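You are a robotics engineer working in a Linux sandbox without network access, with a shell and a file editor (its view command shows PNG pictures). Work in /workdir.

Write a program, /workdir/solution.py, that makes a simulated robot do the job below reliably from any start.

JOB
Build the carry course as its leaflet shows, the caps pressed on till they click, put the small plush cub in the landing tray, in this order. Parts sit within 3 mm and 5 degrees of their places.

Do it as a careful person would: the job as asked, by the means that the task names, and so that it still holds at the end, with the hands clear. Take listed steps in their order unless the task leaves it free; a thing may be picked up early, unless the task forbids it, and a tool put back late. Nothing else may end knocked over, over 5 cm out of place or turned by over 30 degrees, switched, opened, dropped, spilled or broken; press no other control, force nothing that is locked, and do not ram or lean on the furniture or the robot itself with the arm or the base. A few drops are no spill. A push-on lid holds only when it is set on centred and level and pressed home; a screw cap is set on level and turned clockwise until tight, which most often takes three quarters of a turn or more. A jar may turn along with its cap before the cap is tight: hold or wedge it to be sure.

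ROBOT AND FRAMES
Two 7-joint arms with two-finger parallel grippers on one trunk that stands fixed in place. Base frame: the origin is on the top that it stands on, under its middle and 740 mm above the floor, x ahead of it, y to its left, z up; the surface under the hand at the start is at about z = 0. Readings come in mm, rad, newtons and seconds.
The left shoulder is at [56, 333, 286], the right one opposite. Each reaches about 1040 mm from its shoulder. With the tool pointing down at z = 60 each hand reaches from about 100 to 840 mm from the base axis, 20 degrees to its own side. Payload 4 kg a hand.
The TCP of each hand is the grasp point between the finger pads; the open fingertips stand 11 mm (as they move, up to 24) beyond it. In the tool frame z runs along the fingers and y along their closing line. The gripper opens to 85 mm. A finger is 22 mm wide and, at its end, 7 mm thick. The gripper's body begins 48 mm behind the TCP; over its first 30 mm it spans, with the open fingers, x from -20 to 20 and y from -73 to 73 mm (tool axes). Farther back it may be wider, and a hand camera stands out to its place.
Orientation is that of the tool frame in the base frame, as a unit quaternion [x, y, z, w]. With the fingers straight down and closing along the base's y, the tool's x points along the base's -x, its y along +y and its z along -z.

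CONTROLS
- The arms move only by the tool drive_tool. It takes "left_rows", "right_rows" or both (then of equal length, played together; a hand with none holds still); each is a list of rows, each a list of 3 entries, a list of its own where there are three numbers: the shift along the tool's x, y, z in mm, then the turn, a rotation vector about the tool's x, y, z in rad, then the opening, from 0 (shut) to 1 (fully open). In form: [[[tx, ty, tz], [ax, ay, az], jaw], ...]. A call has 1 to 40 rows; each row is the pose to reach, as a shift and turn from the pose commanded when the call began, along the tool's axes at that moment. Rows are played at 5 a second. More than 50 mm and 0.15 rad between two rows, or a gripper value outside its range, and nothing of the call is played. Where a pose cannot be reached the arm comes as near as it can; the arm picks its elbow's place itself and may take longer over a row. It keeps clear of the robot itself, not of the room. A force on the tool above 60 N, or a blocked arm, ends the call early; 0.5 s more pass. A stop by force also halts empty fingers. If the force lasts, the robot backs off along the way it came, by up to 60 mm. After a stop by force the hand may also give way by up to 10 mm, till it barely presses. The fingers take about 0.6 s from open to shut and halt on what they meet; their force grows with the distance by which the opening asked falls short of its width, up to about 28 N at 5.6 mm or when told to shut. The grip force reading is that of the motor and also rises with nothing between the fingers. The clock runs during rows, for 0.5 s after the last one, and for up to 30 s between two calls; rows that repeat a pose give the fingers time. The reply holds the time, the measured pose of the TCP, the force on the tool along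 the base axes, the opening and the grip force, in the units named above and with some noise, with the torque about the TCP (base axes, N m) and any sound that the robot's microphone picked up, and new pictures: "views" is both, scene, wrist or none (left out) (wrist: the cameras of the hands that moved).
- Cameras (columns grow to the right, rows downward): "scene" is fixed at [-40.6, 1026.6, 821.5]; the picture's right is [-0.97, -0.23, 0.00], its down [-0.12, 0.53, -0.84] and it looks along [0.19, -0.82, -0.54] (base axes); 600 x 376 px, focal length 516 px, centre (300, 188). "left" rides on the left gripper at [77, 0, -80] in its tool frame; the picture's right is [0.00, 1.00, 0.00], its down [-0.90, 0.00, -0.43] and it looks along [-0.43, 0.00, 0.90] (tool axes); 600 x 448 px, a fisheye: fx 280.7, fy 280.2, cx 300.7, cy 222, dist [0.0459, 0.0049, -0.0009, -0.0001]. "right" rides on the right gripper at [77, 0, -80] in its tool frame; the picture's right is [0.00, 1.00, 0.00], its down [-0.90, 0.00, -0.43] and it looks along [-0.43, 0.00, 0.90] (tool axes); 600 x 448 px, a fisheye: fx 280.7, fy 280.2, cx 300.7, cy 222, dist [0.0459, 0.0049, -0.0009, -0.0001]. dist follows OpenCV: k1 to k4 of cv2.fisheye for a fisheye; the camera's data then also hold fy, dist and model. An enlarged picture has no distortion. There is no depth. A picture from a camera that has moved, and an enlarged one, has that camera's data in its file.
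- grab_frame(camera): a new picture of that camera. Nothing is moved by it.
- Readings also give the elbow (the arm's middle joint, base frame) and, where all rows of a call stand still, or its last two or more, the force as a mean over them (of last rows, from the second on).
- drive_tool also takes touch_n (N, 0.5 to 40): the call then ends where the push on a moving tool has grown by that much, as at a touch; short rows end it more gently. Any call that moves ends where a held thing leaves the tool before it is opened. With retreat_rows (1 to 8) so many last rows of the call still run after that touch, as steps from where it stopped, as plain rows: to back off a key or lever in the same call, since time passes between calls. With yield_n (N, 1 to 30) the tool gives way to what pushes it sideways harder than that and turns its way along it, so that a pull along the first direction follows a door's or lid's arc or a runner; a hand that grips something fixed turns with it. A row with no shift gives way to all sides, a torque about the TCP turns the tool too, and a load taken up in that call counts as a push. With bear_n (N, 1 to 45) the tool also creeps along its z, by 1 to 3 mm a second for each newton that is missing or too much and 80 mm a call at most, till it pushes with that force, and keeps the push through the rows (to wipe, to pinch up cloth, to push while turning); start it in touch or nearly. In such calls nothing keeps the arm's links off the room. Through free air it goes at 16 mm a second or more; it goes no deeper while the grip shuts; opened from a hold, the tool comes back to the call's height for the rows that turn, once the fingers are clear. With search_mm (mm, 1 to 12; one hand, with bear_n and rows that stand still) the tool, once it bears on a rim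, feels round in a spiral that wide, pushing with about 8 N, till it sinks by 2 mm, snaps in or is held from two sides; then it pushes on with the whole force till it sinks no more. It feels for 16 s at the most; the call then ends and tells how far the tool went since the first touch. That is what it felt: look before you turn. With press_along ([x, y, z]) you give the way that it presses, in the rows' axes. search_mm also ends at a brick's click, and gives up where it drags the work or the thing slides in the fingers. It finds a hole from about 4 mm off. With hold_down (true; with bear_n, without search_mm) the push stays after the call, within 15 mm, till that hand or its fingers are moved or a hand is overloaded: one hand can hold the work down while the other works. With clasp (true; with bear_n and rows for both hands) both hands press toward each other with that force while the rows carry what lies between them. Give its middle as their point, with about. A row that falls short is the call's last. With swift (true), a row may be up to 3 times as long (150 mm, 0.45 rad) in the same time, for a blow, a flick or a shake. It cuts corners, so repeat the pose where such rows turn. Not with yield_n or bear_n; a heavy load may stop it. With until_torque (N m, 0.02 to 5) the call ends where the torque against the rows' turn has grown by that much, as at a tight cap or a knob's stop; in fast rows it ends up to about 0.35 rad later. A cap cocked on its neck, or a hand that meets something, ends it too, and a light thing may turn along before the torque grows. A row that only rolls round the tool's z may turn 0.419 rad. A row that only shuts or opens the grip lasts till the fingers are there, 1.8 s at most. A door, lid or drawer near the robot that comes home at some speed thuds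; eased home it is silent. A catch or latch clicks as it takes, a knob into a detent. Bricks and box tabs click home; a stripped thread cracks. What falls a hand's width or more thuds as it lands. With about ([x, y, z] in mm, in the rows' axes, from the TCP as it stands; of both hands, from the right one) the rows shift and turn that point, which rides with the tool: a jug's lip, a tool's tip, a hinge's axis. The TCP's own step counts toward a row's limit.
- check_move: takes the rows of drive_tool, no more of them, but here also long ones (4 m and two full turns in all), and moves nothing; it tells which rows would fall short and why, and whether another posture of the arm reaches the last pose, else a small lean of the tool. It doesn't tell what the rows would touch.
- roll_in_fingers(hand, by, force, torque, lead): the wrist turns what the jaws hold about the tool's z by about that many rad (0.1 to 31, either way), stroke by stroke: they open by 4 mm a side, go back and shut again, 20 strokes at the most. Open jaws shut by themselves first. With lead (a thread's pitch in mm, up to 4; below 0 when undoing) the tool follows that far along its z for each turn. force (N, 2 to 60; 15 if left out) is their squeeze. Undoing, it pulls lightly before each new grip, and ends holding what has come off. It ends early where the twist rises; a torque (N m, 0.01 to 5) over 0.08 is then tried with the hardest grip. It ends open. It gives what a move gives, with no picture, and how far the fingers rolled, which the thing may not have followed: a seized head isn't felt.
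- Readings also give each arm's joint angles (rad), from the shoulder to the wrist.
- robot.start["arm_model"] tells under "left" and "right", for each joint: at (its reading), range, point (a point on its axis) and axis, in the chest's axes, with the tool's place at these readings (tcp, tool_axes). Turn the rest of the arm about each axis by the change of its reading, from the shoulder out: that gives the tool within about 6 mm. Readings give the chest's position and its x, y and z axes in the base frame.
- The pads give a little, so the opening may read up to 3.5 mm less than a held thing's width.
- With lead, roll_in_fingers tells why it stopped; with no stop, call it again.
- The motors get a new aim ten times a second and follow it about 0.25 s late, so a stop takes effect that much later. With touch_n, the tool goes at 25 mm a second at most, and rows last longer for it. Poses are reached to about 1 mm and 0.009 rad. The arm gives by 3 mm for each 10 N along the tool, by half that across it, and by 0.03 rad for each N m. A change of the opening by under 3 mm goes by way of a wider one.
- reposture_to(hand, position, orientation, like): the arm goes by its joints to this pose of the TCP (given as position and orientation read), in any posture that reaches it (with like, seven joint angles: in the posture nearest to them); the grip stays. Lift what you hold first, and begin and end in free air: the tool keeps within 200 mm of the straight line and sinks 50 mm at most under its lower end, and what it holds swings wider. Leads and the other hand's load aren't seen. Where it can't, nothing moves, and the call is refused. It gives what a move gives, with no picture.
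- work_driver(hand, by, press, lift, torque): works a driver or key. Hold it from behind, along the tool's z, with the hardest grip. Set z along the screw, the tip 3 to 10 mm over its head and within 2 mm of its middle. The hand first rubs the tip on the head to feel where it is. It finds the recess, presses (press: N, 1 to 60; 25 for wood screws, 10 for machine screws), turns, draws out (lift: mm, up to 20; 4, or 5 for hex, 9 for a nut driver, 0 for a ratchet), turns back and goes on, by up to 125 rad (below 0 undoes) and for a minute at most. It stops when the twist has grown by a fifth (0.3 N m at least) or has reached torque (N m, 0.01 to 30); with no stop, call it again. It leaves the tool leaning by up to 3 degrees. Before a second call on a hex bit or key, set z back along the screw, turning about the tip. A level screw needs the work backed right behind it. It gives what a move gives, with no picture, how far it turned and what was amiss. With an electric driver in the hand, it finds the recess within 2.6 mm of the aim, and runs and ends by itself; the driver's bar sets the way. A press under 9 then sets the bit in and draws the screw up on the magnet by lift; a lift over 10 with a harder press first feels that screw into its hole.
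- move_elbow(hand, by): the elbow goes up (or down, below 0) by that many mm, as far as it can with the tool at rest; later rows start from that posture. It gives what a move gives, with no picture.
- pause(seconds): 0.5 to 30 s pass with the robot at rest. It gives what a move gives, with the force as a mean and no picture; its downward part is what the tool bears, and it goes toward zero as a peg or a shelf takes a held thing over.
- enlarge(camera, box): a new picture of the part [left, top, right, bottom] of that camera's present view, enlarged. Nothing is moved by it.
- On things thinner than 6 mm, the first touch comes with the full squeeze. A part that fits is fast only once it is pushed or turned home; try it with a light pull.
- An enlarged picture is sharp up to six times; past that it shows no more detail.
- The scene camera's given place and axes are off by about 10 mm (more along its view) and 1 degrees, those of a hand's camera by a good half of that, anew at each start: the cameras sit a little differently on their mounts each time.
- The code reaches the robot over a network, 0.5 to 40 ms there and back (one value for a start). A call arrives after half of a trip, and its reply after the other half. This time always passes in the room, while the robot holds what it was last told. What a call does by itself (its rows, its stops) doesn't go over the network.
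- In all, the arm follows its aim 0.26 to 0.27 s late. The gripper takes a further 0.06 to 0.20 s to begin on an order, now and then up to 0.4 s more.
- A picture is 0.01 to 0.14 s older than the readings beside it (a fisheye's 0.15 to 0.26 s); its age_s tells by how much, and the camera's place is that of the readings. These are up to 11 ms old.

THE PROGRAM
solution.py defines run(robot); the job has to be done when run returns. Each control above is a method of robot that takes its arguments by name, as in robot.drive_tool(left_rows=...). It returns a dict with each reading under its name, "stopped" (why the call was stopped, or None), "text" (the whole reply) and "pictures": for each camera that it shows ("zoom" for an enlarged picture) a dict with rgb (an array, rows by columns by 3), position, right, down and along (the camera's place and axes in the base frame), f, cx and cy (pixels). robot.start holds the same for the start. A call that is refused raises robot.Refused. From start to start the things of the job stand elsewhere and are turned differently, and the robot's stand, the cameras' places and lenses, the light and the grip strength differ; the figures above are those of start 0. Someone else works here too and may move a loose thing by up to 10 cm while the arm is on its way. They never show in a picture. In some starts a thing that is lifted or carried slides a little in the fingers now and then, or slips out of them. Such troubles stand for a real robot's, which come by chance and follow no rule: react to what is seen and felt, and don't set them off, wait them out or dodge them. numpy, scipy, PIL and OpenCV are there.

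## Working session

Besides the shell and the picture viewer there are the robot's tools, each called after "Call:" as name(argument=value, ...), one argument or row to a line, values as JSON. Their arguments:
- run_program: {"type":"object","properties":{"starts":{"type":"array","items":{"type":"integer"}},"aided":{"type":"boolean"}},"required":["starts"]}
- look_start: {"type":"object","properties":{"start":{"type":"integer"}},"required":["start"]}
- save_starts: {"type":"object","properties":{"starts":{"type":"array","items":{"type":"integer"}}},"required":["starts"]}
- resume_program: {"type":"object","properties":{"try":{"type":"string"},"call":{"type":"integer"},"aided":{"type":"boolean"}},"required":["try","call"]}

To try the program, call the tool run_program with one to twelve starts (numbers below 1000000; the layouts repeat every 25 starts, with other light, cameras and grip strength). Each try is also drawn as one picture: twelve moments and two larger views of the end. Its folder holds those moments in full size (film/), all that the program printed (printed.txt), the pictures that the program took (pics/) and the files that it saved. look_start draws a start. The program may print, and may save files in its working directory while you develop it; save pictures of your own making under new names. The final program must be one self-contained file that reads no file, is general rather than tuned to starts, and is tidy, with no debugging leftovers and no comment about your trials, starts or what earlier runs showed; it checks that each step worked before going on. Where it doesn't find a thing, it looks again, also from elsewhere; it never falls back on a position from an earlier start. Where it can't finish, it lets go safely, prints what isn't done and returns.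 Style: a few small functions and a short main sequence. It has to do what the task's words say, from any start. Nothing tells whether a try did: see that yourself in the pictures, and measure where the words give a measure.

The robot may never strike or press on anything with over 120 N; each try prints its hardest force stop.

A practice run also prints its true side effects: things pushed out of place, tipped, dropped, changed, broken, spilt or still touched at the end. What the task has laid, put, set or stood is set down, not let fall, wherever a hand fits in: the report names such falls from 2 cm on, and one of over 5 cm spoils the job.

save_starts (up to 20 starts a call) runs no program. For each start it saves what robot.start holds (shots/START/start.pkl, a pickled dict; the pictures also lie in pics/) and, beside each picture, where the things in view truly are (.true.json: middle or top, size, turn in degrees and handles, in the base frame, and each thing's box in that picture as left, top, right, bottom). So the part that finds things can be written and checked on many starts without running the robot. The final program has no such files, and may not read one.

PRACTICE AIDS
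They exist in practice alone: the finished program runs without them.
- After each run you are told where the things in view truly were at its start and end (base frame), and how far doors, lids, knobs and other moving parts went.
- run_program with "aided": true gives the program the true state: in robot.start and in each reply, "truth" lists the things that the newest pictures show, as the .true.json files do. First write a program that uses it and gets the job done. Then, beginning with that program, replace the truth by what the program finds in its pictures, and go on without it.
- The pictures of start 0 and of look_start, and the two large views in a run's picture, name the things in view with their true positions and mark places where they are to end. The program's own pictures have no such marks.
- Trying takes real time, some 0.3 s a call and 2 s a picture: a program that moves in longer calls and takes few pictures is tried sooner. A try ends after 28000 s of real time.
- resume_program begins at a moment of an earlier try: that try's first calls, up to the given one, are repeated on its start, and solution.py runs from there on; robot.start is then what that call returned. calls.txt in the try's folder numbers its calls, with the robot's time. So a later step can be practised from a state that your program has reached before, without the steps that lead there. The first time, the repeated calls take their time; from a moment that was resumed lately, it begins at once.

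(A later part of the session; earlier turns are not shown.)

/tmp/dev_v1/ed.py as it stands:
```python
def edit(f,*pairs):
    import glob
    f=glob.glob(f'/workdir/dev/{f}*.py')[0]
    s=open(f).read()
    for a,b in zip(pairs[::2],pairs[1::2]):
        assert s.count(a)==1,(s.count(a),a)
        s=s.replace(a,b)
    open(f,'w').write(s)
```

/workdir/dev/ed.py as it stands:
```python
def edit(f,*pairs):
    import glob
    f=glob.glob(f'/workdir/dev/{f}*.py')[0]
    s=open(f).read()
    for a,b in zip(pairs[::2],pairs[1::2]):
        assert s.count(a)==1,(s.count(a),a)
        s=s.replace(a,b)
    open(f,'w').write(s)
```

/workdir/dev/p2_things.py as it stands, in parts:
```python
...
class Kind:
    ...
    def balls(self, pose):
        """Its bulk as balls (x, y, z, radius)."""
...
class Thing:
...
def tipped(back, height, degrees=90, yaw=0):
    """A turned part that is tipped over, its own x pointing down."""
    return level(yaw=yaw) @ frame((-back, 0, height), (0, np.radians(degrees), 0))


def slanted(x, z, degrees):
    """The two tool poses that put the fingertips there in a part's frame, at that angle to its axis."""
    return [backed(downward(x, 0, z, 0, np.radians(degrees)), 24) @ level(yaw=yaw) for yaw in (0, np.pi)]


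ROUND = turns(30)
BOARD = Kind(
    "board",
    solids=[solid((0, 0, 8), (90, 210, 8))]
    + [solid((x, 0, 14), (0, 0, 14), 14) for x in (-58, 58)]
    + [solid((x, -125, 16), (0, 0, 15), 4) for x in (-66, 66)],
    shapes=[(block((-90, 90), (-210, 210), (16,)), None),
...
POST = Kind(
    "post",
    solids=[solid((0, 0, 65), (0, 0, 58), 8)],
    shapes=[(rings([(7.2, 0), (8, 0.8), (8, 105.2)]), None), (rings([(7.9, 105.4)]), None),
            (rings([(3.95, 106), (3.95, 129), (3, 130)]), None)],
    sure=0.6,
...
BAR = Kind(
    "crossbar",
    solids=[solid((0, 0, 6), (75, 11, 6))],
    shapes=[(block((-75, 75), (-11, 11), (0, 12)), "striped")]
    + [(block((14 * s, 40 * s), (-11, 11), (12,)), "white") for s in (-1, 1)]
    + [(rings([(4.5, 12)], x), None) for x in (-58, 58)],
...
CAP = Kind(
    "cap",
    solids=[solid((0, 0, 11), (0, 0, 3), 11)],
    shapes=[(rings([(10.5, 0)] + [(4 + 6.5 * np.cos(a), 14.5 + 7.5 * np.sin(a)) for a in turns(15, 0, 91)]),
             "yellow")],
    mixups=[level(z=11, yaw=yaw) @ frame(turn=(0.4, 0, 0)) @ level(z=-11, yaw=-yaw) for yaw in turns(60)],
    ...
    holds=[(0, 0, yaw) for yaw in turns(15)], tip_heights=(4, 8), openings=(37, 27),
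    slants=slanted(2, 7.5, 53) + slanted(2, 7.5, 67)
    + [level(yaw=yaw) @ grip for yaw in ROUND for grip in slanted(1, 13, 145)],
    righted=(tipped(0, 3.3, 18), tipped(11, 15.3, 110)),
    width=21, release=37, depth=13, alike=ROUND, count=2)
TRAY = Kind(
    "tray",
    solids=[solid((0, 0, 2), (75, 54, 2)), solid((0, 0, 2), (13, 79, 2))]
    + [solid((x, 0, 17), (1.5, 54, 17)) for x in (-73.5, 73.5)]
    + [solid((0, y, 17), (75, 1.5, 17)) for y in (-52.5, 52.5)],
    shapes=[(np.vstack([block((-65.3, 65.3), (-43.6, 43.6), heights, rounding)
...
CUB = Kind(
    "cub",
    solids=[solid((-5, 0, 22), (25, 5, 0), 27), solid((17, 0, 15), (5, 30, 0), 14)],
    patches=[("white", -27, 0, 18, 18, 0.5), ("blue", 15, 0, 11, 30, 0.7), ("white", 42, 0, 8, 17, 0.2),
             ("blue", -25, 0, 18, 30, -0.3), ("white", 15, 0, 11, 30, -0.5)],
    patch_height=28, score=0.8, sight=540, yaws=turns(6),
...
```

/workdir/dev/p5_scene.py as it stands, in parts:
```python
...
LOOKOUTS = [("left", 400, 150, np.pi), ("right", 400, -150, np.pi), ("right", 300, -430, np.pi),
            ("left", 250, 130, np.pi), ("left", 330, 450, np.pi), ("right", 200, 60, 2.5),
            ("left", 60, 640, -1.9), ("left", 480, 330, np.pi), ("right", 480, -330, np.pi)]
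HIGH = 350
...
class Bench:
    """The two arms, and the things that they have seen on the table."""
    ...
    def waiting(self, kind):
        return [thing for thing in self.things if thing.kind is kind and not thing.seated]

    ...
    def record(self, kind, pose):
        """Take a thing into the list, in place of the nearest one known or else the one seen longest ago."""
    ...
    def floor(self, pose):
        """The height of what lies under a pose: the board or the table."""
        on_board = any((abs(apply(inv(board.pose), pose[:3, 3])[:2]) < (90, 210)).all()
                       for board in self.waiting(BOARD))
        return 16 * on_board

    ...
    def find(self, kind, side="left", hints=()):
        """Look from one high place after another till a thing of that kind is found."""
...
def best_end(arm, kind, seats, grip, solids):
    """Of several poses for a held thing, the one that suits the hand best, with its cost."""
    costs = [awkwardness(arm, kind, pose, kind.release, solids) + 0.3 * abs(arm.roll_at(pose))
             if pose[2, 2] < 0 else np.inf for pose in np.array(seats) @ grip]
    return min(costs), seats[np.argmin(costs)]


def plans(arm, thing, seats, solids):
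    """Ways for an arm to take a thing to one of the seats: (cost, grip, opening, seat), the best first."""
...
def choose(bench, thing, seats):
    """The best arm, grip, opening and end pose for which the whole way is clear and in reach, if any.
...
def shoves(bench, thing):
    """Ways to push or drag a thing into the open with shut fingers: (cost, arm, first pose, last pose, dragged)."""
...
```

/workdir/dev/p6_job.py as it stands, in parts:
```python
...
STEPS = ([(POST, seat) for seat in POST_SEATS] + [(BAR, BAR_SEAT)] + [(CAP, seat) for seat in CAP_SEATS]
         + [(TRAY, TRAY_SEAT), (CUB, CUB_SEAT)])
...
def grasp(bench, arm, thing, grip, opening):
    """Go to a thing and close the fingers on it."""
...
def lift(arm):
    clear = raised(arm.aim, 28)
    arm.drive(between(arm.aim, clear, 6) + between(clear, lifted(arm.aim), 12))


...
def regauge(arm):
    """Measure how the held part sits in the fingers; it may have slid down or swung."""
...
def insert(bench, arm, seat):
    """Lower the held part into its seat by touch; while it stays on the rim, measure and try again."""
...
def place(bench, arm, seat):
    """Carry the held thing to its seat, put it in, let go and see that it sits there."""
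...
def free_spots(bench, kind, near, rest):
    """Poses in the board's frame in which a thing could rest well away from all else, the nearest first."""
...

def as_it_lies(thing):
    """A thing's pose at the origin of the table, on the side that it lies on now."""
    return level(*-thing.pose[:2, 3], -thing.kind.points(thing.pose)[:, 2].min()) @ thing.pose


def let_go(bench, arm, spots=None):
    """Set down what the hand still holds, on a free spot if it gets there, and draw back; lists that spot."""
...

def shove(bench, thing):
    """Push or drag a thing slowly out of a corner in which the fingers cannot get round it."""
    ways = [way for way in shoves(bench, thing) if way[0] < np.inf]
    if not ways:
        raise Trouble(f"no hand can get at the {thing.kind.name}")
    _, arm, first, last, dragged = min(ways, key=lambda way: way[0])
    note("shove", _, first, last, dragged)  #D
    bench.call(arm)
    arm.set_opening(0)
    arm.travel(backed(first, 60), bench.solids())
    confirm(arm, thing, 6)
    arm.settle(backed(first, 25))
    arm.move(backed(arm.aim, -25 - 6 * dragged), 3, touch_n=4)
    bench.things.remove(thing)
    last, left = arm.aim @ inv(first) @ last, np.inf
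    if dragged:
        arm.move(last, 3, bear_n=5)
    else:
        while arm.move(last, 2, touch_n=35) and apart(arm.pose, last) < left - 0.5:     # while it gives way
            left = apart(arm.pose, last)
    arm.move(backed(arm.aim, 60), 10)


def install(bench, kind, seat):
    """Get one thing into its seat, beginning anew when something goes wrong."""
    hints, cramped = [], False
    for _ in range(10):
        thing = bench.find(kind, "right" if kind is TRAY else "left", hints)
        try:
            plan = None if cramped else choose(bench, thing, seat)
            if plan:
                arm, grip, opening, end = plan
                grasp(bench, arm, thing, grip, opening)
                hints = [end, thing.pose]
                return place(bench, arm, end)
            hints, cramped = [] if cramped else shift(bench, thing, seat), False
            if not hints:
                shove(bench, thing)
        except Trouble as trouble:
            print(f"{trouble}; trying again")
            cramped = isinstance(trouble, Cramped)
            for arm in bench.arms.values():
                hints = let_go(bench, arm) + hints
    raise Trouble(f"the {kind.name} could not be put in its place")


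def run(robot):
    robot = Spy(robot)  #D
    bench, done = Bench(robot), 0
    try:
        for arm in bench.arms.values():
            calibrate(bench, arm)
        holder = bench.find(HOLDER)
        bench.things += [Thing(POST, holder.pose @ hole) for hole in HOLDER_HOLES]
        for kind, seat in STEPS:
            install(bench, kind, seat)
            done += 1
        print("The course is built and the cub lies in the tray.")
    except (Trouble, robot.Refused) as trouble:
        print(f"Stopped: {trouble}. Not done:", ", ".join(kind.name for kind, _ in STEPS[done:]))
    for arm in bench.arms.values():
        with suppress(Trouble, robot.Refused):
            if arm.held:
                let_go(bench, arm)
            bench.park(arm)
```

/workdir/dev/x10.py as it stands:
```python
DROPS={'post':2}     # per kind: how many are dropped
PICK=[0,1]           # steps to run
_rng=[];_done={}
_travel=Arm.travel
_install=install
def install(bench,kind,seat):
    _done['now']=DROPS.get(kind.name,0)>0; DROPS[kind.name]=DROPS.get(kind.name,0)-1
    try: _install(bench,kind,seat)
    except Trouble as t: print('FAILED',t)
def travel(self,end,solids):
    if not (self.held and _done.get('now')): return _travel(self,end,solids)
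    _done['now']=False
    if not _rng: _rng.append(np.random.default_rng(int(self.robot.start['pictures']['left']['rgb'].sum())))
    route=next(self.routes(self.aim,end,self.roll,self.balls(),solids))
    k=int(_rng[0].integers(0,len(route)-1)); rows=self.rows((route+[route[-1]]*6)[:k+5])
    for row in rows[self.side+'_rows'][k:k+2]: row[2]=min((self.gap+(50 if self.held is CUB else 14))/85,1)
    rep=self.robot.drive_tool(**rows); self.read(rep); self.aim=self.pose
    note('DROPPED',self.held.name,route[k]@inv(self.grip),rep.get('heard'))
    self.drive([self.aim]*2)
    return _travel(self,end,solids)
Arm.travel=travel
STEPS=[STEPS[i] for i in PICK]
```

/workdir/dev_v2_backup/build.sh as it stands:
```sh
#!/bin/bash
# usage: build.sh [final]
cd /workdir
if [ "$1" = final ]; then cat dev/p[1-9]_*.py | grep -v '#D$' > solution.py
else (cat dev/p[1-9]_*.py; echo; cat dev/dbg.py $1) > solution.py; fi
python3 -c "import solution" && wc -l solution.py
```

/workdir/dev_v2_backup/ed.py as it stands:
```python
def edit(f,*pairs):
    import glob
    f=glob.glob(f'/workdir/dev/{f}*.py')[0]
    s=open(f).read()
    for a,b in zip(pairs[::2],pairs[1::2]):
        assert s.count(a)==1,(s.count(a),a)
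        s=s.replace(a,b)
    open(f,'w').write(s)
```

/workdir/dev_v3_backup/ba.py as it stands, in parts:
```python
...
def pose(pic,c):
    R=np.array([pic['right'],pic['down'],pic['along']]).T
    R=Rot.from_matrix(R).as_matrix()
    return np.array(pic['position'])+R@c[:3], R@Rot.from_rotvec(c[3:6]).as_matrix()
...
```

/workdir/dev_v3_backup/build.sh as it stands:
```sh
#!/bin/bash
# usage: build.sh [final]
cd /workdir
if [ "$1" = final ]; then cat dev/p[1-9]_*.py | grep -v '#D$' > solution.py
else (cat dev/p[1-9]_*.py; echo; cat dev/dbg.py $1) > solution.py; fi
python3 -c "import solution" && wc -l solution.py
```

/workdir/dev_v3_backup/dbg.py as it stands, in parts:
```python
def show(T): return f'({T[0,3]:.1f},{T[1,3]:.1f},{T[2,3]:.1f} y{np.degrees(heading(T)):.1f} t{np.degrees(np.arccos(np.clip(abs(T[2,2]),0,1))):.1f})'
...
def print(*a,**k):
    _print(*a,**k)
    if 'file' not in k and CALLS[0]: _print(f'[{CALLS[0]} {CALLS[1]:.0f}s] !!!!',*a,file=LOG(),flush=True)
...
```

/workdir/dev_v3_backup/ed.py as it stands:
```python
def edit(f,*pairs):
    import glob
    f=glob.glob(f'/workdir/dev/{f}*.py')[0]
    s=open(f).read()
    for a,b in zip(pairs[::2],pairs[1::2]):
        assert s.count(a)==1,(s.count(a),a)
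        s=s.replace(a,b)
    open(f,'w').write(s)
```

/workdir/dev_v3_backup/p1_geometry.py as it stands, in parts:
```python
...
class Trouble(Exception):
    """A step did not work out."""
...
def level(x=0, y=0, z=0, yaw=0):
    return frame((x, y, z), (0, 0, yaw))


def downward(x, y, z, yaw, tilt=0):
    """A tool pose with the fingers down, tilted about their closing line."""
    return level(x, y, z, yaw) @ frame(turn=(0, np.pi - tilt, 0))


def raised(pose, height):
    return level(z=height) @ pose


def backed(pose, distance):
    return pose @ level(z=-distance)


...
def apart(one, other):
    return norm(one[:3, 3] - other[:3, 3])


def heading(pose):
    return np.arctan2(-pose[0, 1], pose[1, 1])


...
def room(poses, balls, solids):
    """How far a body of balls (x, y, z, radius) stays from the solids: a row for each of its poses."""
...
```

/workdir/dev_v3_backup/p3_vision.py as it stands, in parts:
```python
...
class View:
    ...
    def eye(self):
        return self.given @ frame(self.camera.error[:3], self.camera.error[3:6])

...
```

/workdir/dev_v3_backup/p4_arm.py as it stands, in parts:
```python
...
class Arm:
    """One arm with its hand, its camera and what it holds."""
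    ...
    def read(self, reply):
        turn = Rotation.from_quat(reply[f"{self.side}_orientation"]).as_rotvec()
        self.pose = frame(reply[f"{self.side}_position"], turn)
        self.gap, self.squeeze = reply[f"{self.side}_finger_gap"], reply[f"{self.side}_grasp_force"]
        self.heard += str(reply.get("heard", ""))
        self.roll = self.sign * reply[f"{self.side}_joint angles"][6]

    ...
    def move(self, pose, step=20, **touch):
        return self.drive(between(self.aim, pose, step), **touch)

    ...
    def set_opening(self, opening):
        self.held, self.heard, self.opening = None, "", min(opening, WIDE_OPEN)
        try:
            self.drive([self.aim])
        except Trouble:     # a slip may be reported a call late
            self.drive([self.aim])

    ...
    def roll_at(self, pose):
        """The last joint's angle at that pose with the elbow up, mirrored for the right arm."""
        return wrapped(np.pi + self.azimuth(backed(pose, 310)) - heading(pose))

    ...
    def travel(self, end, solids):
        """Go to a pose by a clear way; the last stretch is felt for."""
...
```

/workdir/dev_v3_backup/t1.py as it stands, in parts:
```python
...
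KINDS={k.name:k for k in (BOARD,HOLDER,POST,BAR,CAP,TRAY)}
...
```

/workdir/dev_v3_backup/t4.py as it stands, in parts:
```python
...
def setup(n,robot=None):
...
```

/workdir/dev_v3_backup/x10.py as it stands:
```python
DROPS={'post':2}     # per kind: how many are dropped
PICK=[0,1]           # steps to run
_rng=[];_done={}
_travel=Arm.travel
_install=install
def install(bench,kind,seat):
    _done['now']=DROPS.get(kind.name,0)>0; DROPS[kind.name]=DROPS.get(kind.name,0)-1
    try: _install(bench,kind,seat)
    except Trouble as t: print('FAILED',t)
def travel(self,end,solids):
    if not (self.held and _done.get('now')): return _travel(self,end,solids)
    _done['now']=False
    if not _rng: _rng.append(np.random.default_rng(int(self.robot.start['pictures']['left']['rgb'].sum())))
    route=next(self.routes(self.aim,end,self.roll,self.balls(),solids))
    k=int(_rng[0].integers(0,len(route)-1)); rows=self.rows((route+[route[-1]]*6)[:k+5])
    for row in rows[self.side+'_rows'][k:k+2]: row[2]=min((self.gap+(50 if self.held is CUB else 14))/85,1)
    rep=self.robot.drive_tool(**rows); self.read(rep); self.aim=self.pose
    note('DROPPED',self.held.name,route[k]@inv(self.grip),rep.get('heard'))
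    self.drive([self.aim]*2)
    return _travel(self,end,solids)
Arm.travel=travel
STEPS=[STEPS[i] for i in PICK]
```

```bash
cd /workdir; cat > /tmp/e.py <<'EOF'
import sys,re; sys.path.insert(0,'/workdir/dev')
from ed import edit
edit('p2_',
'''    slants=slanted(2, 7.5, 53) + slanted(2, 7.5, 67)
    + [level(yaw=yaw) @ grip for yaw in ROUND for grip in slanted(1, 13, 145)],
''','''    slants=slanted(2, 7.5, 53) + slanted(2, 7.5, 67) + slanted(6, 10, 90)
    + [level(yaw=yaw) @ grip for yaw in ROUND for grip in slanted(1, 13, 145) + slanted(0, 16, 180)[:1]],
''')
s=open('/workdir/dev/p6_job.py').read()
a=s.index('def as_it_lies'); b=s.index('def shove(')
s=s[:a]+'''def let_go(bench, arm, spot=None):
    """Set down what the hand still holds, on a free spot if it gets there, and draw back."""
    with suppress(Trouble):
        if arm.held:
            arm.move(raised(arm.aim, 40), 6)
            with suppress(Trouble):
                regauge(arm)
        if arm.held and spot is None:
            spots = (arm.board @ spot for spot in free_spots(bench, arm.held, arm.pose, level()))
            spot = next((s for s in spots if best_end(arm, arm.held, [s], arm.grip, bench.solids()[1:])[0] < 8), None)
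        if arm.held and spot is not None:
            arm.travel(raised(spot @ arm.grip, 35 + arm.held.sag), bench.solids())
    with suppress(Trouble):
        if arm.held:
            arm.move(raised(arm.aim, -arm.aim[2, 3]), 3, touch_n=4)
            bench.record(arm.held, arm.pose @ inv(arm.grip))
    with suppress(Trouble):
        arm.set_opening(max(arm.opening, arm.gap + (40 if arm.held is CUB else 14)))
        if arm.pose[2, 3] < HIGH - 100:
            arm.move(backed(arm.aim, 50), 12, touch_n=15)


def next_move(bench, thing, seat):
    """A plan that takes a thing to its seat or, if it has to be turned over first, onto a free spot."""
    kind, side = thing.kind, round(1 - thing.pose[2, 2])
    if side and kind.righted:
        return choose(bench, thing, free_spots(bench, kind, thing.pose, kind.righted[side - 1])[:48])
    return choose(bench, thing, [seat])


def detour(bench, thing, seat):
    """A plan that lays a thing on a free spot from which its next move can be made."""
    kind, solids, board = thing.kind, bench.solids(without=thing), bench.waiting(BOARD)[0].pose
    if any(plans(arm, thing, [thing.pose], solids) for arm in bench.arms.values()):
        rest = min(kind.rests, key=lambda rest: abs(rest[2, 2] - thing.pose[2, 2]))
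        for spot in free_spots(bench, kind, thing.pose, rest)[:80]:
            plan = next_move(bench, Thing(kind, board @ spot), seat) and choose(bench, thing, [spot])
            if plan:
                return plan
    return None


'''+s[b:]
a=s.index('def install('); b=s.index('def run(')
s=s[:a]+'''def install(bench, kind, seat):
    """Get one thing into its seat, beginning anew when something goes wrong."""
    hints, cramped = [], False
    for _ in range(12):
        thing = bench.find(kind, "right" if kind is TRAY else "left", hints)
        try:
            plan = None if cramped else next_move(bench, thing, seat) or detour(bench, thing, seat)
            hints, cramped = [], False
            if not plan:
                shove(bench, thing)
                continue
            arm, grip, opening, end = plan
            grasp(bench, arm, thing, grip, opening)
            if apart(end, arm.board @ seat) < 1:
                hints = [end, thing.pose]
                return place(bench, arm, end)
            lift(arm)
            let_go(bench, arm, end)
        except Trouble as trouble:
            print(f"{trouble}; trying again")
            cramped = isinstance(trouble, Cramped)
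            for arm in bench.arms.values():
                let_go(bench, arm)
    raise Trouble(f"the {kind.name} could not be put in its place")


'''+s[b:]
s=s.replace('''    if not ways:
        raise''','''    if not ways:
        bench.things.remove(thing)
        raise''')
open('/workdir/dev/p6_job.py','w').write(s)
EOF
python3 /tmp/e.py; cat dev/t6.py; dev/build.sh
```

```text
import sys; sys.path.insert(0,'dev')
exec(open('dev/t4.py').read().split("if __name__")[0])
def note(*a): pass
Arm.can_follow=lambda s,p: True
def call(b,a):
    lo=next(l for l in LOOKOUTS if l[0]==a.side); a.pose=a.aim=downward(*lo[1:3],HIGH,lo[3]); a.roll=a.roll_at(a.aim)
Bench.call=call
class Done(Exception): pass
def grasp(b,a,t,g,o): raise Done(a.side[0]+show(t.pose@g))
def attempt(b,th,depth=0):
    p=choose(b,th,POST_SEATS[1])
    if p: return 'direct '+p[0].side[0]+show(th.pose@p[1])
    try: shift(b,th,POST_SEATS[1])
    except Done as d: return f'shift {d}'
    W=[w for w in shoves(b,th) if w[0]<np.inf]
    if not W or depth>2: return 'NONE'
    c,_,f,l,d=min(W,key=lambda w:w[0]); mv=(l-f)[:3,3]*(0.5 if d else 0.9)
    th.pose=level(*mv)@th.pose
    return f'{"drag" if d else "push"} {mv[0]:.0f},{mv[1]:.0f} t{show(f).split("t")[1][:-1]} > '+attempt(b,th,depth+1)
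rng=np.random.default_rng(int(sys.argv[1])); res=[]
while len(res)<int(sys.argv[2]):
    n=int(rng.integers(20)); b=setup(n); bx=b.things[0].pose[0,3]; b.things.remove(b.waiting(POST)[0])
    th=b.waiting(POST)[0]; th.pose=b.things[0].pose@POST_SEATS[0]; th.seated=True
    sp=level(bx+rng.uniform(95,190),rng.uniform(-100,250),0,rng.choice([1.57,-1.57])+rng.normal()*.25) if sys.argv[3]=='lane' else level(bx+rng.uniform(-170,160),rng.uniform(-150,330),0,rng.uniform(0,6.28))
    sp[2,3]=b.floor(sp)
    th=Thing(POST,sp@POST.rests[0]); sol=b.solids()
    if room([np.eye(4)],POST.balls(th.pose),sol).min()<-0.1: continue
    b.things.append(th); t=time.time(); out=attempt(b,th)
    res.append(out); print(n,f'{sp[0,3]-bx+320:.0f},{sp[1,3]:.0f},{np.degrees(heading(sp)):.0f} leaf {b.waiting(LEAFLET)[0].pose[0,3]-bx+320:.0f}: {out} {time.time()-t:.0f}s',flush=True)
1289 solution.py
```

```bash
cd /workdir; cat > dev/t6.py <<'EOF'
import sys; sys.path.insert(0,'dev')
exec(open('dev/t4.py').read().split("if __name__")[0])
def note(*a): pass
Arm.can_follow=lambda s,p: True
def call(b,a):
    lo=next(l for l in LOOKOUTS if l[0]==a.side); a.pose=a.aim=downward(*lo[1:3],HIGH,lo[3]); a.roll=a.roll_at(a.aim)
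Bench.call=call
def attempt(b,th,seat,depth=0):
    if depth>6: return 'LOOP'
    p=next_move(b,th,seat); w='turn'
    if not p: p=detour(b,th,seat); w='detour'
    if p:
        a,g,o,e=p
        if apart(e,a.board@seat)<1: return 'direct '+a.side[0]+show(th.pose@g).split(' t')[1]
        s=f"{w} {a.side[0]} t{show(th.pose@g).split(' t')[1][:-3]}/{show(e@g).split(' t')[1][:-3]} {e[0,3]:.0f},{e[1,3]:.0f} > "
        if w=='turn': e=level(*e[:2,3]) if e[2,2]>.5 else level(*e[:2,3],0,np.arctan2(e[1,2],e[0,2]))@tipped(0,13,102)
        th.pose=e
        return s+attempt(b,th,seat,depth+1)
    W=[w for w in shoves(b,th) if w[0]<np.inf]
    if not W: return 'NONE'
    c,_,f,l,d=min(W,key=lambda w:w[0]); mv=(l-f)[:3,3]*(0.5 if d else 0.9)
    th.pose=level(*mv)@th.pose
    return f'{"drag" if d else "push"} {mv[0]:.0f},{mv[1]:.0f} t{show(f).split("t")[1][:-1]} > '+attempt(b,th,seat,depth+1)
rng=np.random.default_rng(int(sys.argv[1])); res=[]; kind=KINDS[sys.argv[4]]
while len(res)<int(sys.argv[2]):
    n=int(rng.integers(20)); b=setup(n); bx=b.things[0].pose[0,3]
    for k,seat in STEPS[:{POST:1,BAR:2,CAP:4}[kind]]:
        th=b.waiting(k)[0]; th.pose=b.things[0].pose@seat; th.seated=True
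    seat=STEPS[{POST:1,BAR:2,CAP:4}[kind]][1]; b.things.remove(b.waiting(kind)[0])
    sp=level(bx+rng.uniform(95,190),rng.uniform(-100,250),0,rng.choice([1.57,-1.57])+rng.normal()*.25) if sys.argv[3]=='lane' else level(bx+rng.uniform(-170,160),rng.uniform(-150,330),0,rng.uniform(0,6.28))
    sp[2,3]=b.floor(sp); r={POST:[0],CAP:[1,2,10,10],BAR:[len(BAR.rests)-1]}[kind]; r=r[rng.integers(len(r))]
    th=Thing(kind,sp@kind.rests[r]); sol=b.solids()
    if room([np.eye(4)],kind.balls(raised(th.pose,1)),sol).min()<-0.1: continue
    b.things.append(th); t=time.time(); out=attempt(b,th,seat)
    res.append(out); print(n,f'r{r} {sp[0,3]-bx+320:.0f},{sp[1,3]:.0f},{sp[2,3]:.0f},{np.degrees(heading(sp)):.0f}: {out} {time.time()-t:.0f}s',flush=True)
EOF
timeout 550 python3 dev/t6.py 1 25 any cap
```

```text
9 r10 464,-81,0,-19: detour l t12/12 370,-11 > turn l t35/49 370,-180 > direct l0.0) 4s
4 r2 290,247,0,147: detour r t0/0 234,290 > turn l t37/35 180,300 > direct r12.0) 4s
12 r10 159,212,0,-166: turn r t49/35 130,120 > direct r0.0) 3s
0 r10 243,83,16,-7: detour r t12/12 186,70 > turn l t35/49 130,120 > direct r0.0) 3s
14 r10 389,110,16,100: push 13,-48 t0.0 > turn r t35/49 470,-120 > direct r0.0) 5s
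8 r10 406,144,16,-30: detour l t12/12 294,290 > turn l t35/49 240,360 > direct r12.0) 4s
9 r10 431,135,0,94: push 35,35 t17.2 > turn l t49/35 200,300 > direct r0.0) 5s
12 r2 152,160,0,-101: turn r t37/35 130,60 > direct r0.0) 2s
8 r10 243,-47,16,-130: push -48,13 t17.2 > turn l t48/38 180,-120 > direct l0.0) 6s
9 r10 453,247,0,-41: detour r t12/12 370,191 > turn r t35/49 200,360 > direct l24.0) 4s
17 r10 171,246,0,59: turn l t49/35 240,300 > direct r0.0) 1s
2 r2 255,182,16,64: turn l t37/35 180,240 > direct r0.0) 2s
11 r2 152,-24,0,152: detour l t0/0 174,50 > turn r t37/35 130,120 > direct r0.0) 4s
10 r10 292,266,0,-133: turn r t35/49 300,360 > direct l12.0) 2s
1 r10 263,111,16,71: push 0,-50 t0.0 > detour r t12/12 190,54 > turn r t49/35 130,120 > direct r0.0) 6s
15 r10 230,-27,16,26: detour l t43/43 169,-120 > turn l t35/49 130,-180 > direct l0.0) 19s
17 r2 402,185,16,46: turn l t36/38 300,360 > direct l12.0) 3s
4 r10 427,199,0,131: push 30,-8 t17.2 > turn l t35/49 300,300 > direct r0.0) 6s
5 r2 271,-97,16,73: detour l t0/0 186,-130 > turn l t37/35 130,-60 > direct l0.0) 7s
14 r10 453,181,0,-180: detour l t12/12 294,290 > turn l t35/49 240,360 > direct l24.0) 4s
18 r10 409,-8,16,-83: NONE 4s
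15 r10 199,313,0,145: detour r t43/43 234,350 > turn l t35/49 300,300 > direct r0.0) 3s
14 r2 430,-90,0,-96: push 32,0 t17.2 > turn r t37/35 470,-240 > direct r0.0) 6s
11 r2 472,150,0,-110: detour l t0/0 470,71 > turn r t37/35 470,-120 > direct r0.0) 6s
12 r10 252,40,16,-21: NONE 34s
```

```bash
cd /workdir; sed -i 's/raised(th.pose,1)/raised(th.pose,3.5 if r==1 else 1)/' dev/t6.py; python3 - <<'EOF'
import sys; sys.path.insert(0,'/workdir/dev')
from ed import edit
edit('p5_','''LEANS = [(0, 0, 0), (0.3, 0, 0), (-0.3, 0, 0), (0, 0.3, 0), (0, -0.3, 0)]''',
'''LEANS = [(0, 0, 0)] + [lean for angle in (0.3, -0.3, 0.65, -0.65) for lean in ((angle, 0, 0), (0, angle, 0))]''')
EOF
sed -i 's/if sys.argv\[3\]==.lane. else /if sys.argv[3]=="lane" else level(bx+rng.uniform(-85,85),rng.uniform(-60,60),0,rng.uniform(0,6.28)) if sys.argv[3]=="bar" else /' dev/t6.py
(timeout 500 python3 dev/t6.py 2 20 bar cap > /tmp/o1 &  timeout 500 python3 dev/t6.py 3 20 any cap > /tmp/o2; wait); cat /tmp/o1 /tmp/o2
```

```text
16 r2 286,38,16,33: push -9,16 t37.2 > push -43,25 t37.2 > turn l t37/35 180,0 > direct r12.0) 9s
6 r10 359,-37,16,20: push 43,-25 t37.2 > detour l t43/43 169,-120 > turn l t35/49 130,-180 > direct l0.0) 24s
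11 r2 347,7,16,54: push 0,18 t37.2 > push -18,0 t37.2 > NONE 12s
14 r2 349,-9,16,-132: push 0,-18 t37.2 > push -32,0 t37.2 > NONE 68s
18 r10 351,-13,16,67: push 0,-18 t37.2 > detour l t43/43 470,-49 > turn r t35/49 470,120 > direct l0.0) 10s
6 r2 322,47,16,-81: push -27,-16 t37.2 > push 9,-16 t17.2 > push 16,-27 t37.2 > detour l t37/37 174,-50 > turn l t37/35 130,-120 > direct l0.0) 31s
14 r1 253,-36,16,-42: turn l t35/35 169,-120 > turn l t35/49 130,-180 > direct l0.0) 3s
11 r10 336,43,16,158: push -22,-22 t37.2 > NONE 6s
9 r10 339,40,16,179: push -22,-22 t37.2 > NONE 6s
1 r10 293,3,16,78: push -8,30 t37.2 > detour l t35/35 186,10 > turn l t35/49 130,120 > direct r0.0) 9s
5 r1 242,24,16,164: turn r t35/35 136,10 > NONE 38s
1 r1 377,-48,16,162: turn l t35/35 169,-120 > turn l t35/49 130,-180 > direct l0.0) 4s
10 r2 340,0,16,-23: push 0,-32 t37.2 > push 0,-32 t37.2 > turn r t37/35 470,0 > direct l12.0) 15s
16 r10 333,14,16,-178: push 0,-50 t37.2 > push -16,9 t37.2 > push 0,-18 t37.2 > NONE 12s
1 r1 285,51,16,-78: push 16,-27 t17.2 > detour l t35/35 180,120 > turn r t35/35 140,174 > detour r t43/43 174,290 > turn l t49/35 240,360 > direct l24.0) 118s
1 r1 285,-59,16,-62: turn l t35/35 169,-120 > turn l t35/49 130,-180 > direct l0.0) 4s
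10 r1 245,58,16,160: turn r t35/35 169,120 > detour r t12/12 174,170 > turn l t49/35 130,240 > direct r24.0) 4s
15 r10 236,-42,16,76: push 43,-25 t17.2 > detour l t43/43 169,-120 > turn l t35/49 130,-180 > direct l0.0) 23s
15 r2 286,14,16,103: push -5,17 t37.2 > push 27,-16 t37.2 > detour r t37/37 476,50 > turn l t37/35 470,0 > direct l12.0) 56s
13 r10 399,-53,16,75: detour l t43/43 169,-120 > turn l t35/49 130,-180 > direct l0.0) 16s
16 r1 228,235,0,-151: turn r t35/35 169,180 > detour r t12/12 174,230 > turn l t49/35 180,300 > direct r12.0) 4s
13 r10 188,38,0,-174: detour r t12/12 124,10 > turn l t35/49 180,-60 > direct l0.0) 8s
8 r2 344,204,16,-16: turn r t23/49 300,360 > direct l12.0) 2s
15 r2 364,184,16,105: turn l t37/35 300,300 > direct r0.0) 2s
18 r1 471,-7,0,113: turn l t35/35 470,131 > turn r t35/49 300,300 > direct r0.0) 5s
9 r1 383,30,16,33: turn r t35/35 370,-11 > turn l t35/49 370,-180 > direct l0.0) 3s
12 r10 457,-51,0,-133: turn l t35/49 470,60 > direct l0.0) 2s
4 r2 395,197,16,79: turn l t34/38 300,360 > direct l12.0) 4s
7 r10 367,178,16,-65: push 43,-25 t0.0 > turn r t35/49 300,300 > direct r0.0) 8s
4 r10 246,268,0,99: detour r t12/12 289,300 > turn l t35/49 240,360 > direct l24.0) 3s
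18 r10 218,258,0,61: turn l t49/35 180,300 > direct r12.0) 2s
1 r1 214,-47,0,-51: push -35,35 t17.2 > turn l t35/35 169,-120 > turn l t35/49 130,-180 > direct l0.0) 8s
9 r1 248,87,16,-54: turn r t35/35 40,174 > detour r t43/43 194,290 > turn l t35/49 30,180 > direct r0.0) 18s
11 r10 384,-47,16,-164: push -43,-25 t37.2 > turn l t35/49 470,-180 > direct r0.0) 7s
18 r10 167,176,0,133: detour r t43/43 174,290 > turn l t49/35 240,360 > direct l24.0) 26s
3 r10 371,171,16,-172: push 43,-25 t0.0 > detour r t12/12 370,131 > turn r t35/49 370,-120 > direct r0.0) 10s
6 r10 215,88,0,45: push -43,-25 t17.2 > detour l t12/12 186,10 > turn l t35/49 130,120 > direct r0.0) 10s
13 r1 324,-51,16,-93: turn l t35/35 169,-120 > turn l t35/49 130,-180 > direct l0.0) 4s
13 r2 276,287,0,141: detour r t0/0 240,371 > turn r t37/35 300,300 > direct r0.0) 18s
0 r2 265,81,16,34: turn r t23/49 180,60 > direct r0.0) 2s
```

```bash
cd /workdir; python3 - <<'EOF'
import sys; sys.path.insert(0,'/workdir/dev')
from ed import edit
edit('p6_','''could rest well away from all else, the nearest first."""''','''could rest well away from all else; near and open ones first."""''',
'''    return sorted(spots[clear > 35], key=lambda spot: apart(board @ spot, near))
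''','''    costs = norm((board @ spots - near)[:, :2, 3], axis=1) - 3 * np.minimum(clear, 80)
    return [spots[i] for i in np.argsort(costs) if clear[i] > 35]
''')
EOF
sed -i "s/^DROPS=.*/DROPS={'cap':2}/; s/^PICK=.*/PICK=[0,1,2,3,4]/" dev/x10.py; dev/build.sh dev/x10.py
```

```text
1312 solution.py
```

Call:
run_program(
  starts=[61,53,50,51,52,55],
)

```text
start 61: the program ran to its end; ended at 1267 s after 843 calls; force stops 0; side effects: none; picture: runs/024_start61/film.png
truly, at the start (base frame, mm): hurdle post middle [400.0, 322.0, 69.0], turned -90.0 degrees; hurdle post middle [400.0, 258.0, 69.0], turned -90.0 degrees; striped crossbar middle [325.0, 306.0, 6.0], turned -173.0 degrees; landing tray middle [340.0, -381.0, 17.0], turned 150.0 degrees; post cap middle [398.0, 220.0, 12.0], turned 143.0 degrees; post cap middle [466.0, -28.0, 11.0], turned -55.0 degrees; small plush cub middle [320.0, 122.0, 36.0]; landing tray top [340.0, -381.0, 4.0], turned 150.0 degrees; course leaflet middle [639.0, -47.0, 133.0], turned -84.0 degrees; black lab book middle [630.0, 340.0, 7.0], turned -87.0 degrees
truly, at the end (base frame, mm): hurdle post middle [262.0, 0.0, 81.0], turned -120.0 degrees; hurdle post middle [378.0, 0.0, 81.0], turned -60.0 degrees; striped crossbar middle [320.0, 0.0, 127.0], turned 90.0 degrees; landing tray middle [349.0, -369.0, 17.0], turned 150.0 degrees; post cap middle [378.0, 0.0, 144.0], turned -15.0 degrees; post cap middle [362.0, -355.0, 15.0], turned 17.0 degrees; small plush cub middle [320.0, 122.0, 36.0]; landing tray top [349.0, -369.0, 4.0], turned 150.0 degrees
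the cap is not in the fingers; trying again
the cap is no longer where it was; trying again
the cap is no longer where it was; trying again
the cap is no longer where it was; trying again
the cap is no longer where it was; trying again
the cap is no longer where it was; trying again
the cap is no longer where it was; trying again
the cap is no longer where it was; trying again
the cap is no longer where it was; trying again
the cap is no longer where it was; trying again
FAILED the cap could not be put in its place
The course is built and the cub lies in the tray.

start 53: the program ran to its end; ended at 774 s after 493 calls; force stops 0; side effects: none; picture: runs/024_start53/film.png
truly, at the start (base frame, mm): hurdle post middle [300.0, 322.0, 69.0], turned -90.0 degrees; hurdle post middle [300.0, 258.0, 69.0], turned -90.0 degrees; striped crossbar middle [191.0, 366.0, 6.0], turned 132.0 degrees; landing tray middle [258.0, -345.0, 17.0], turned 22.0 degrees; post cap middle [337.0, 372.0, 11.0], turned 62.0 degrees; post cap middle [44.0, 110.0, 11.0], turned 164.0 degrees; small plush cub middle [220.0, 122.0, 36.0]; landing tray top [258.0, -345.0, 4.0], turned 22.0 degrees; course leaflet middle [542.0, -23.0, 133.0], turned -81.0 degrees; black lab book middle [530.0, 340.0, 7.0], turned -87.0 degrees
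truly, at the end (base frame, mm): hurdle post middle [162.0, 0.0, 81.0], turned -120.0 degrees; hurdle post middle [278.0, 0.0, 81.0], turned -61.0 degrees; striped crossbar middle [220.0, 1.0, 127.0], turned 90.0 degrees; landing tray middle [258.0, -345.0, 17.0], turned 22.0 degrees; post cap middle [278.0, 0.0, 144.0], turned -123.0 degrees; post cap middle [162.0, 0.0, 144.0], turned 72.0 degrees; small plush cub middle [220.0, 122.0, 36.0]; landing tray top [258.0, -345.0, 4.0], turned 22.0 degrees; white lab book middle [530.0, -450.0, 7.0], turned -94.0 degrees; black lab book middle [530.0, 340.0, 7.0], turned -87.0 degrees
the cap is not in the fingers; trying again
the cap is not in the fingers; trying again
The course is built and the cub lies in the tray.

start 50: the program ran to its end; ended at 648 s after 416 calls; force stops 0; side effects: none; picture: runs/024_start50/film.png
truly, at the start (base frame, mm): hurdle post middle [400.0, 322.0, 69.0], turned -90.0 degrees; hurdle post middle [400.0, 258.0, 69.0], turned -90.0 degrees; striped crossbar middle [83.0, 141.0, 6.0], turned -121.0 degrees; landing tray middle [283.0, -396.0, 17.0], turned -175.0 degrees; post cap middle [297.0, 323.0, 11.0], turned -62.0 degrees; post cap middle [449.0, 68.0, 11.0], turned 142.0 degrees; small plush cub middle [320.0, 122.0, 36.0]; landing tray top [283.0, -396.0, 4.0], turned -175.0 degrees; course leaflet middle [601.0, -17.0, 133.0], turned -91.0 degrees; black lab book middle [630.0, 340.0, 7.0], turned -87.0 degrees
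truly, at the end (base frame, mm): hurdle post middle [262.0, 0.0, 81.0], turned -120.0 degrees; hurdle post middle [378.0, 0.0, 81.0], turned -60.0 degrees; striped crossbar middle [320.0, 1.0, 127.0], turned 90.0 degrees; landing tray middle [283.0, -396.0, 17.0], turned -175.0 degrees; post cap middle [378.0, 0.0, 144.0], turned -62.0 degrees; post cap middle [262.0, 0.0, 144.0], turned -179.0 degrees; small plush cub middle [320.0, 122.0, 36.0]; landing tray top [283.0, -396.0, 4.0], turned -175.0 degrees
the cap is not in the fingers; trying again
The course is built and the cub lies in the tray.

start 51: the program ran to its end; ended at 752 s after 518 calls; force stops 0; side effects: none; picture: runs/024_start51/film.png
truly, at the start (base frame, mm): hurdle post middle [400.0, 322.0, 69.0], turned -90.0 degrees; hurdle post middle [400.0, 258.0, 69.0], turned -90.0 degrees; striped crossbar middle [274.0, 296.0, 6.0], turned 71.0 degrees; landing tray middle [302.0, -408.0, 17.0], turned -43.0 degrees; post cap middle [327.0, 365.0, 11.0], turned 172.0 degrees; post cap middle [464.0, 102.0, 11.0], turned -85.0 degrees; small plush cub middle [320.0, 122.0, 36.0]; landing tray top [302.0, -408.0, 4.0], turned -43.0 degrees; course leaflet middle [613.0, -22.0, 133.0], turned -91.0 degrees; black lab book middle [630.0, 340.0, 7.0], turned -87.0 degrees
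truly, at the end (base frame, mm): hurdle post middle [262.0, 0.0, 81.0], turned -118.0 degrees; hurdle post middle [378.0, 0.0, 81.0], turned -60.0 degrees; striped crossbar middle [320.0, 0.0, 127.0], turned 90.0 degrees; landing tray middle [302.0, -408.0, 17.0], turned -43.0 degrees; post cap middle [378.0, 0.0, 144.0], turned -158.0 degrees; post cap middle [262.0, 0.0, 144.0], turned 43.0 degrees; small plush cub middle [320.0, 122.0, 36.0]; landing tray top [302.0, -408.0, 4.0], turned -43.0 degrees
the cap is not in the fingers; trying again
the fingers met something on their way to the cap; trying again
no hand can get at the cap; trying again
the fingers met something on their way to the cap; trying again
no hand can get at the cap; trying again
the fingers met something on their way to the cap; trying again
no hand can get at the cap; trying again
The course is built and the cub lies in the tray.

start 52: the program ran to its end; ended at 612 s after 402 calls; force stops 0; side effects: none; picture: runs/024_start52/film.png
truly, at the start (base frame, mm): hurdle post middle [400.0, 322.0, 69.0], turned -90.0 degrees; hurdle post middle [400.0, 258.0, 69.0], turned -90.0 degrees; striped crossbar middle [67.0, 163.0, 6.0], turned 151.0 degrees; landing tray middle [356.0, -364.0, 17.0], turned -113.0 degrees; post cap middle [443.0, 108.0, 11.0], turned 143.0 degrees; post cap middle [243.0, 402.0, 11.0], turned 64.0 degrees; small plush cub middle [320.0, 122.0, 36.0]; landing tray top [356.0, -364.0, 4.0], turned -113.0 degrees; course leaflet middle [598.0, -18.0, 133.0], turned -93.0 degrees; black lab book middle [630.0, 340.0, 7.0], turned -87.0 degrees
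truly, at the end (base frame, mm): hurdle post middle [262.0, 0.0, 81.0], turned -150.0 degrees; hurdle post middle [378.0, 0.0, 81.0], turned -60.0 degrees; striped crossbar middle [320.0, 0.0, 127.0], turned 90.0 degrees; landing tray middle [356.0, -364.0, 17.0], turned -113.0 degrees; post cap middle [378.0, 0.0, 144.0], turned 33.0 degrees; post cap middle [372.0, -307.0, 16.0], turned 134.0 degrees; small plush cub middle [321.0, 118.0, 36.0]; landing tray top [356.0, -364.0, 4.0], turned -113.0 degrees
the cap is not in the fingers; trying again
the cap is not in the fingers; trying again
FAILED the cap was not found
The course is built and the cub lies in the tray.

start 55: the program ran to its end; ended at 1112 s after 708 calls; force stops 0; side effects: none; picture: runs/024_start55/film.png
truly, at the start (base frame, mm): hurdle post middle [400.0, 322.0, 69.0], turned -90.0 degrees; hurdle post middle [400.0, 258.0, 69.0], turned -90.0 degrees; striped crossbar middle [285.0, 349.0, 6.0], turned 16.0 degrees; landing tray middle [259.0, -415.0, 17.0], turned 9.0 degrees; post cap middle [83.0, 182.0, 11.0], turned 63.0 degrees; post cap middle [154.0, 363.0, 11.0], turned 167.0 degrees; small plush cub middle [320.0, 122.0, 36.0]; landing tray top [259.0, -415.0, 4.0], turned 9.0 degrees; course leaflet middle [532.0, -41.0, 133.0], turned -90.0 degrees; black lab book middle [630.0, 340.0, 7.0], turned -87.0 degrees
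truly, at the end (base frame, mm): hurdle post middle [262.0, 0.0, 81.0], turned -120.0 degrees; hurdle post middle [378.0, 0.0, 81.0], turned -60.0 degrees; striped crossbar middle [320.0, 0.0, 127.0], turned 90.0 degrees; landing tray middle [259.0, -415.0, 17.0], turned 9.0 degrees; post cap middle [378.0, 0.0, 144.0], turned 87.0 degrees; post cap middle [262.0, 0.0, 144.0], turned -12.0 degrees; small plush cub middle [320.0, 122.0, 36.0]; landing tray top [259.0, -415.0, 4.0], turned 9.0 degrees
the cap is not in the fingers; trying again
the cap is not in the fingers; trying again
The course is built and the cub lies in the tray.
```

```bash
cd /workdir; for s in 61 52; do echo == $s; grep -E "DROPPED|located cap|chosen|gripped|!!!!|shove|snap|thud|seated" runs/024_start$s/log.txt | sed -n '/located cap/,$p' | cut -c1-150 | head -42; done
```

```text
== 61
[182 252s] located cap (398.2,219.1,16.0 y0.6 t5.3) 0.67 (398.2,219.7,0.0 y-0.0 t0.0) 0.59
[182 252s] shove -4.63 (371.2,219.7,41.4 y180.0 t0.0) (426.2,219.7,41.4 y180.0 t0.0) False
[207 293s] located cap (465.2,-29.2,0.5 y-0.0 t1.4) 0.95 (465.2,-29.1,0.0 y-0.0 t0.0) 0.93
[208 293s] chosen left 7.53 (465.2,-29.1,28.0 y30.0 t0.0) (377.4,-0.2,161.0 y179.8 t0.0) 37
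[220 312s] gripped (465.0,-27.6,28.2 y30.1 t0.1) 20.7 31.0 0.38
[222 319s]    drive left {} [401.1, -9.5, 197.8] F [0.2, -0.6, -0.3] gap 0.0  thud, thud
[222 319s] DROPPED cap (418.4,-14.6,168.1 y78.4 t0.1) thud, thud
[223 320s] !!!! the cap is not in the fingers; trying again
[244 348s] located cap (496.8,-12.0,9.9 y-20.2 t88.8) 0.9 (496.7,-12.2,10.5 y-19.9 t90.0) 0.88
[244 348s] shove 1.93 (507.2,12.2,41.8 y-105.0 t17.2) (493.0,-40.9,41.8 y-105.0 t17.2) False
[270 400s] located cap (432.9,218.5,8.3 y0.0 t1.2) 0.98 (432.7,218.5,22.0 y0.0 t0.0) 0.96
[271 400s] chosen left 29.89 (439.1,207.5,28.7 y-60.0 t35.0) (312.0,366.5,29.6 y-150.2 t35.0) 27
[284 418s] gripped (439.3,207.2,28.8 y-60.1 t34.9) 20.9 31.0 0.32
[307 453s] located cap (486.7,-37.6,9.8 y-18.5 t84.6) 0.93 (487.0,-36.2,13.0 y-27.1 t78.0) 0.67
[307 453s] shove -3.69 (497.0,-12.5,32.3 y-105.0 t17.2) (482.7,-65.6,32.3 y-105.0 t17.2) False
[337 512s] located cap (316.9,366.9,12.0 y-148.0 t86.7) 0.78 (316.2,367.4,10.5 y-148.9 t90.0) 0.69
[342 524s] chosen right 20.24 (240.5,289.4,27.7 y-90.2 t37.0) (187.8,355.9,29.5 y150.1 t35.0) 37
[343 524s] chosen right 16.4 (301.7,358.7,30.6 y-148.9 t23.0) (239.6,294.9,30.6 y-89.9 t23.0) 37
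[356 544s] gripped (301.9,357.7,30.0 y-149.9 t23.0) 20.6 30.8 1.88
[380 581s] located cap (242.2,312.7,14.0 y-91.5 t85.8) 0.91 (241.7,313.1,13.0 y-94.7 t78.0) 0.73
[381 581s] chosen left 26.65 (240.3,292.4,29.1 y85.3 t35.0) (300.9,374.0,25.6 y89.8 t49.0) 27
[396 600s] gripped (239.1,290.4,28.7 y90.5 t35.0) 20.9 30.9 0.75
[418 640s] located cap (303.8,356.3,0.4 y0.1 t4.3) 0.76 (303.3,357.1,0.0 y-0.0 t0.0) 0.74
[419 640s] chosen left 8.29 (306.2,357.1,29.8 y180.0 t12.0) (380.3,-0.2,162.8 y179.8 t12.0) 37
[430 654s] gripped (304.8,356.1,28.8 y179.9 t12.1) 21.0 30.9 0.38
[441 669s]    drive left {'touch_n': 6} [380.6, -0.5, 162.1] F [0.7, 0.2, 0.9] gap 21.0 row 11 (left hand): the force on the tool changed by as much a
[445 672s] seated (377.3,0.4,132.8 y-0.2 t0.2)
[457 686s] located cap (485.0,-95.2,11.3 y20.8 t79.3) 0.89 (485.0,-94.2,13.0 y20.2 t78.0) 0.81
[457 686s] shove -2.28 (495.6,-60.7,32.3 y75.0 t17.2) (481.4,-113.8,32.3 y75.0 t17.2) False
[481 732s] located cap (485.8,-141.9,9.6 y16.5 t88.4) 0.91 (485.8,-141.0,10.5 y16.6 t90.0) 0.87
[486 744s] chosen right 19.73 (463.0,-250.0,27.7 y-120.2 t37.0) (310.1,-299.1,29.5 y-179.9 t35.0) 37
[491 753s] chosen left 18.02 (495.4,-138.2,28.5 y16.6 t0.0) (469.0,-239.7,28.5 y-120.2 t0.0) 37
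[503 768s] gripped (495.1,-136.3,28.1 y18.1 t0.0) 20.6 31.1 0.31
[508 776s] DROPPED cap (487.2,-161.0,115.1 y54.8 t89.7) None
[526 798s] located cap (475.3,-178.7,10.9 y-135.5 t88.1) 0.99 (475.1,-179.2,10.5 y-134.6 t90.0) 0.96
[527 798s] chosen left 21.05 (463.3,-191.2,30.6 y45.4 t23.0) (351.1,-348.1,25.6 y119.8 t49.0) 27
[539 816s] gripped (463.4,-190.7,31.4 y46.0 t23.0) 20.6 30.8 -0.44
[562 851s] located cap (361.3,-354.1,5.1 y1.7 t18.0) 0.46 (358.4,-362.8,0.0 y-0.0 t0.0) 0.38
[567 862s] chosen right 6.64 (357.4,-359.2,34.3 y-119.9 t6.1) (265.0,0.8,162.8 y-179.9 t12.0) 37
[577 874s] !!!! the cap is no longer where it was; trying again
[594 897s] located cap (359.8,-352.9,20.7 y-99.1 t51.4) 0.55 (358.8,-362.8,0.0 y-0.0 t0.0) 0.31
[599 908s] chosen right 13.73 (359.9,-355.8,34.8 y-99.1 t16.4) (313.4,-299.1,29.6 y-179.9 t35.0) 27
== 52
[186 269s] located cap (443.5,108.1,0.7 y0.0 t1.7) 0.96 (443.8,108.2,0.0 y-0.0 t0.0) 0.91
[187 269s] chosen left 8.98 (443.8,108.2,28.0 y-0.0 t0.0) (378.8,0.2,161.0 y180.0 t0.0) 37
[200 291s] gripped (443.2,108.8,27.8 y0.0 t0.2) 20.8 32.9 0.54
[202 297s]    drive left {} [411.3, 45.5, 196.8] F [-0.1, 0.5, 0.0] gap 0.3  thud
[202 297s] DROPPED cap (421.4,63.6,167.9 y72.0 t0.1) thud
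[203 298s] !!!! the cap is not in the fingers; trying again
[222 321s] located cap (423.9,60.8,1.3 y0.0 t0.8) 0.94 (423.9,60.6,0.0 y-0.0 t0.0) 0.92
[223 321s] chosen left 19.09 (423.9,60.6,28.0 y-0.0 t0.0) (378.8,0.2,161.0 y180.0 t0.0) 37
[235 340s] gripped (423.1,61.0,27.9 y-0.0 t0.2) 20.7 32.9 0.07
[244 356s]    drive left {'touch_n': 6} [378.1, -0.1, 161.2] F [-0.4, 1.8, 0.8] gap 20.7 row 10 (left hand): the force on the tool changed by as much 
[248 360s] seated (378.6,0.2,133.1 y180.0 t0.1)
[260 375s] located cap (244.2,402.2,0.3 y-0.0 t1.9) 0.95 (243.9,402.6,0.0 y-0.0 t0.0) 0.93
[261 375s] chosen left 9.26 (246.4,404.0,29.8 y-150.0 t12.0) (265.7,0.2,162.8 y180.0 t12.0) 37
[272 393s] gripped (246.2,404.6,29.9 y-150.2 t11.8) 20.6 33.1 -0.28
[274 399s]    drive left {} [266.1, 0.2, 201.3] F [-0.3, 0.0, 0.1] gap 0.0  thud
[274 399s] DROPPED cap (318.8,93.8,149.4 y-24.0 t0.0) thud
[275 400s] !!!! the cap is not in the fingers; trying again
[296 432s] located cap (339.9,-122.7,26.8 y101.5 t87.4) 0.94 (339.9,-122.7,26.5 y101.9 t90.0) 0.99
[299 441s] chosen right 20.63 (366.2,-309.3,27.7 y120.0 t37.0) (356.4,-368.7,29.5 y-120.0 t35.0) 37
[300 441s] chosen right 14.4 (337.9,-112.9,44.5 y101.9 t0.0) (360.7,-299.6,28.5 y-60.0 t0.0) 27
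[311 454s] gripped (337.1,-113.0,44.3 y100.9 t0.1) 20.4 32.9 0.43
[350 518s] located cap (370.0,-315.5,15.2 y70.2 t63.0) 0.37 (374.2,-304.6,22.0 y0.0 t0.0) 0.3
[356 526s] located cap (370.3,-315.4,14.5 y5.7 t62.6) 0.42 (374.2,-301.7,0.0 y-0.0 t0.0) 0.27
[400 608s] !!!! FAILED the cap was not found
[400 608s] !!!! The course is built and the cub lies in the tray.
```

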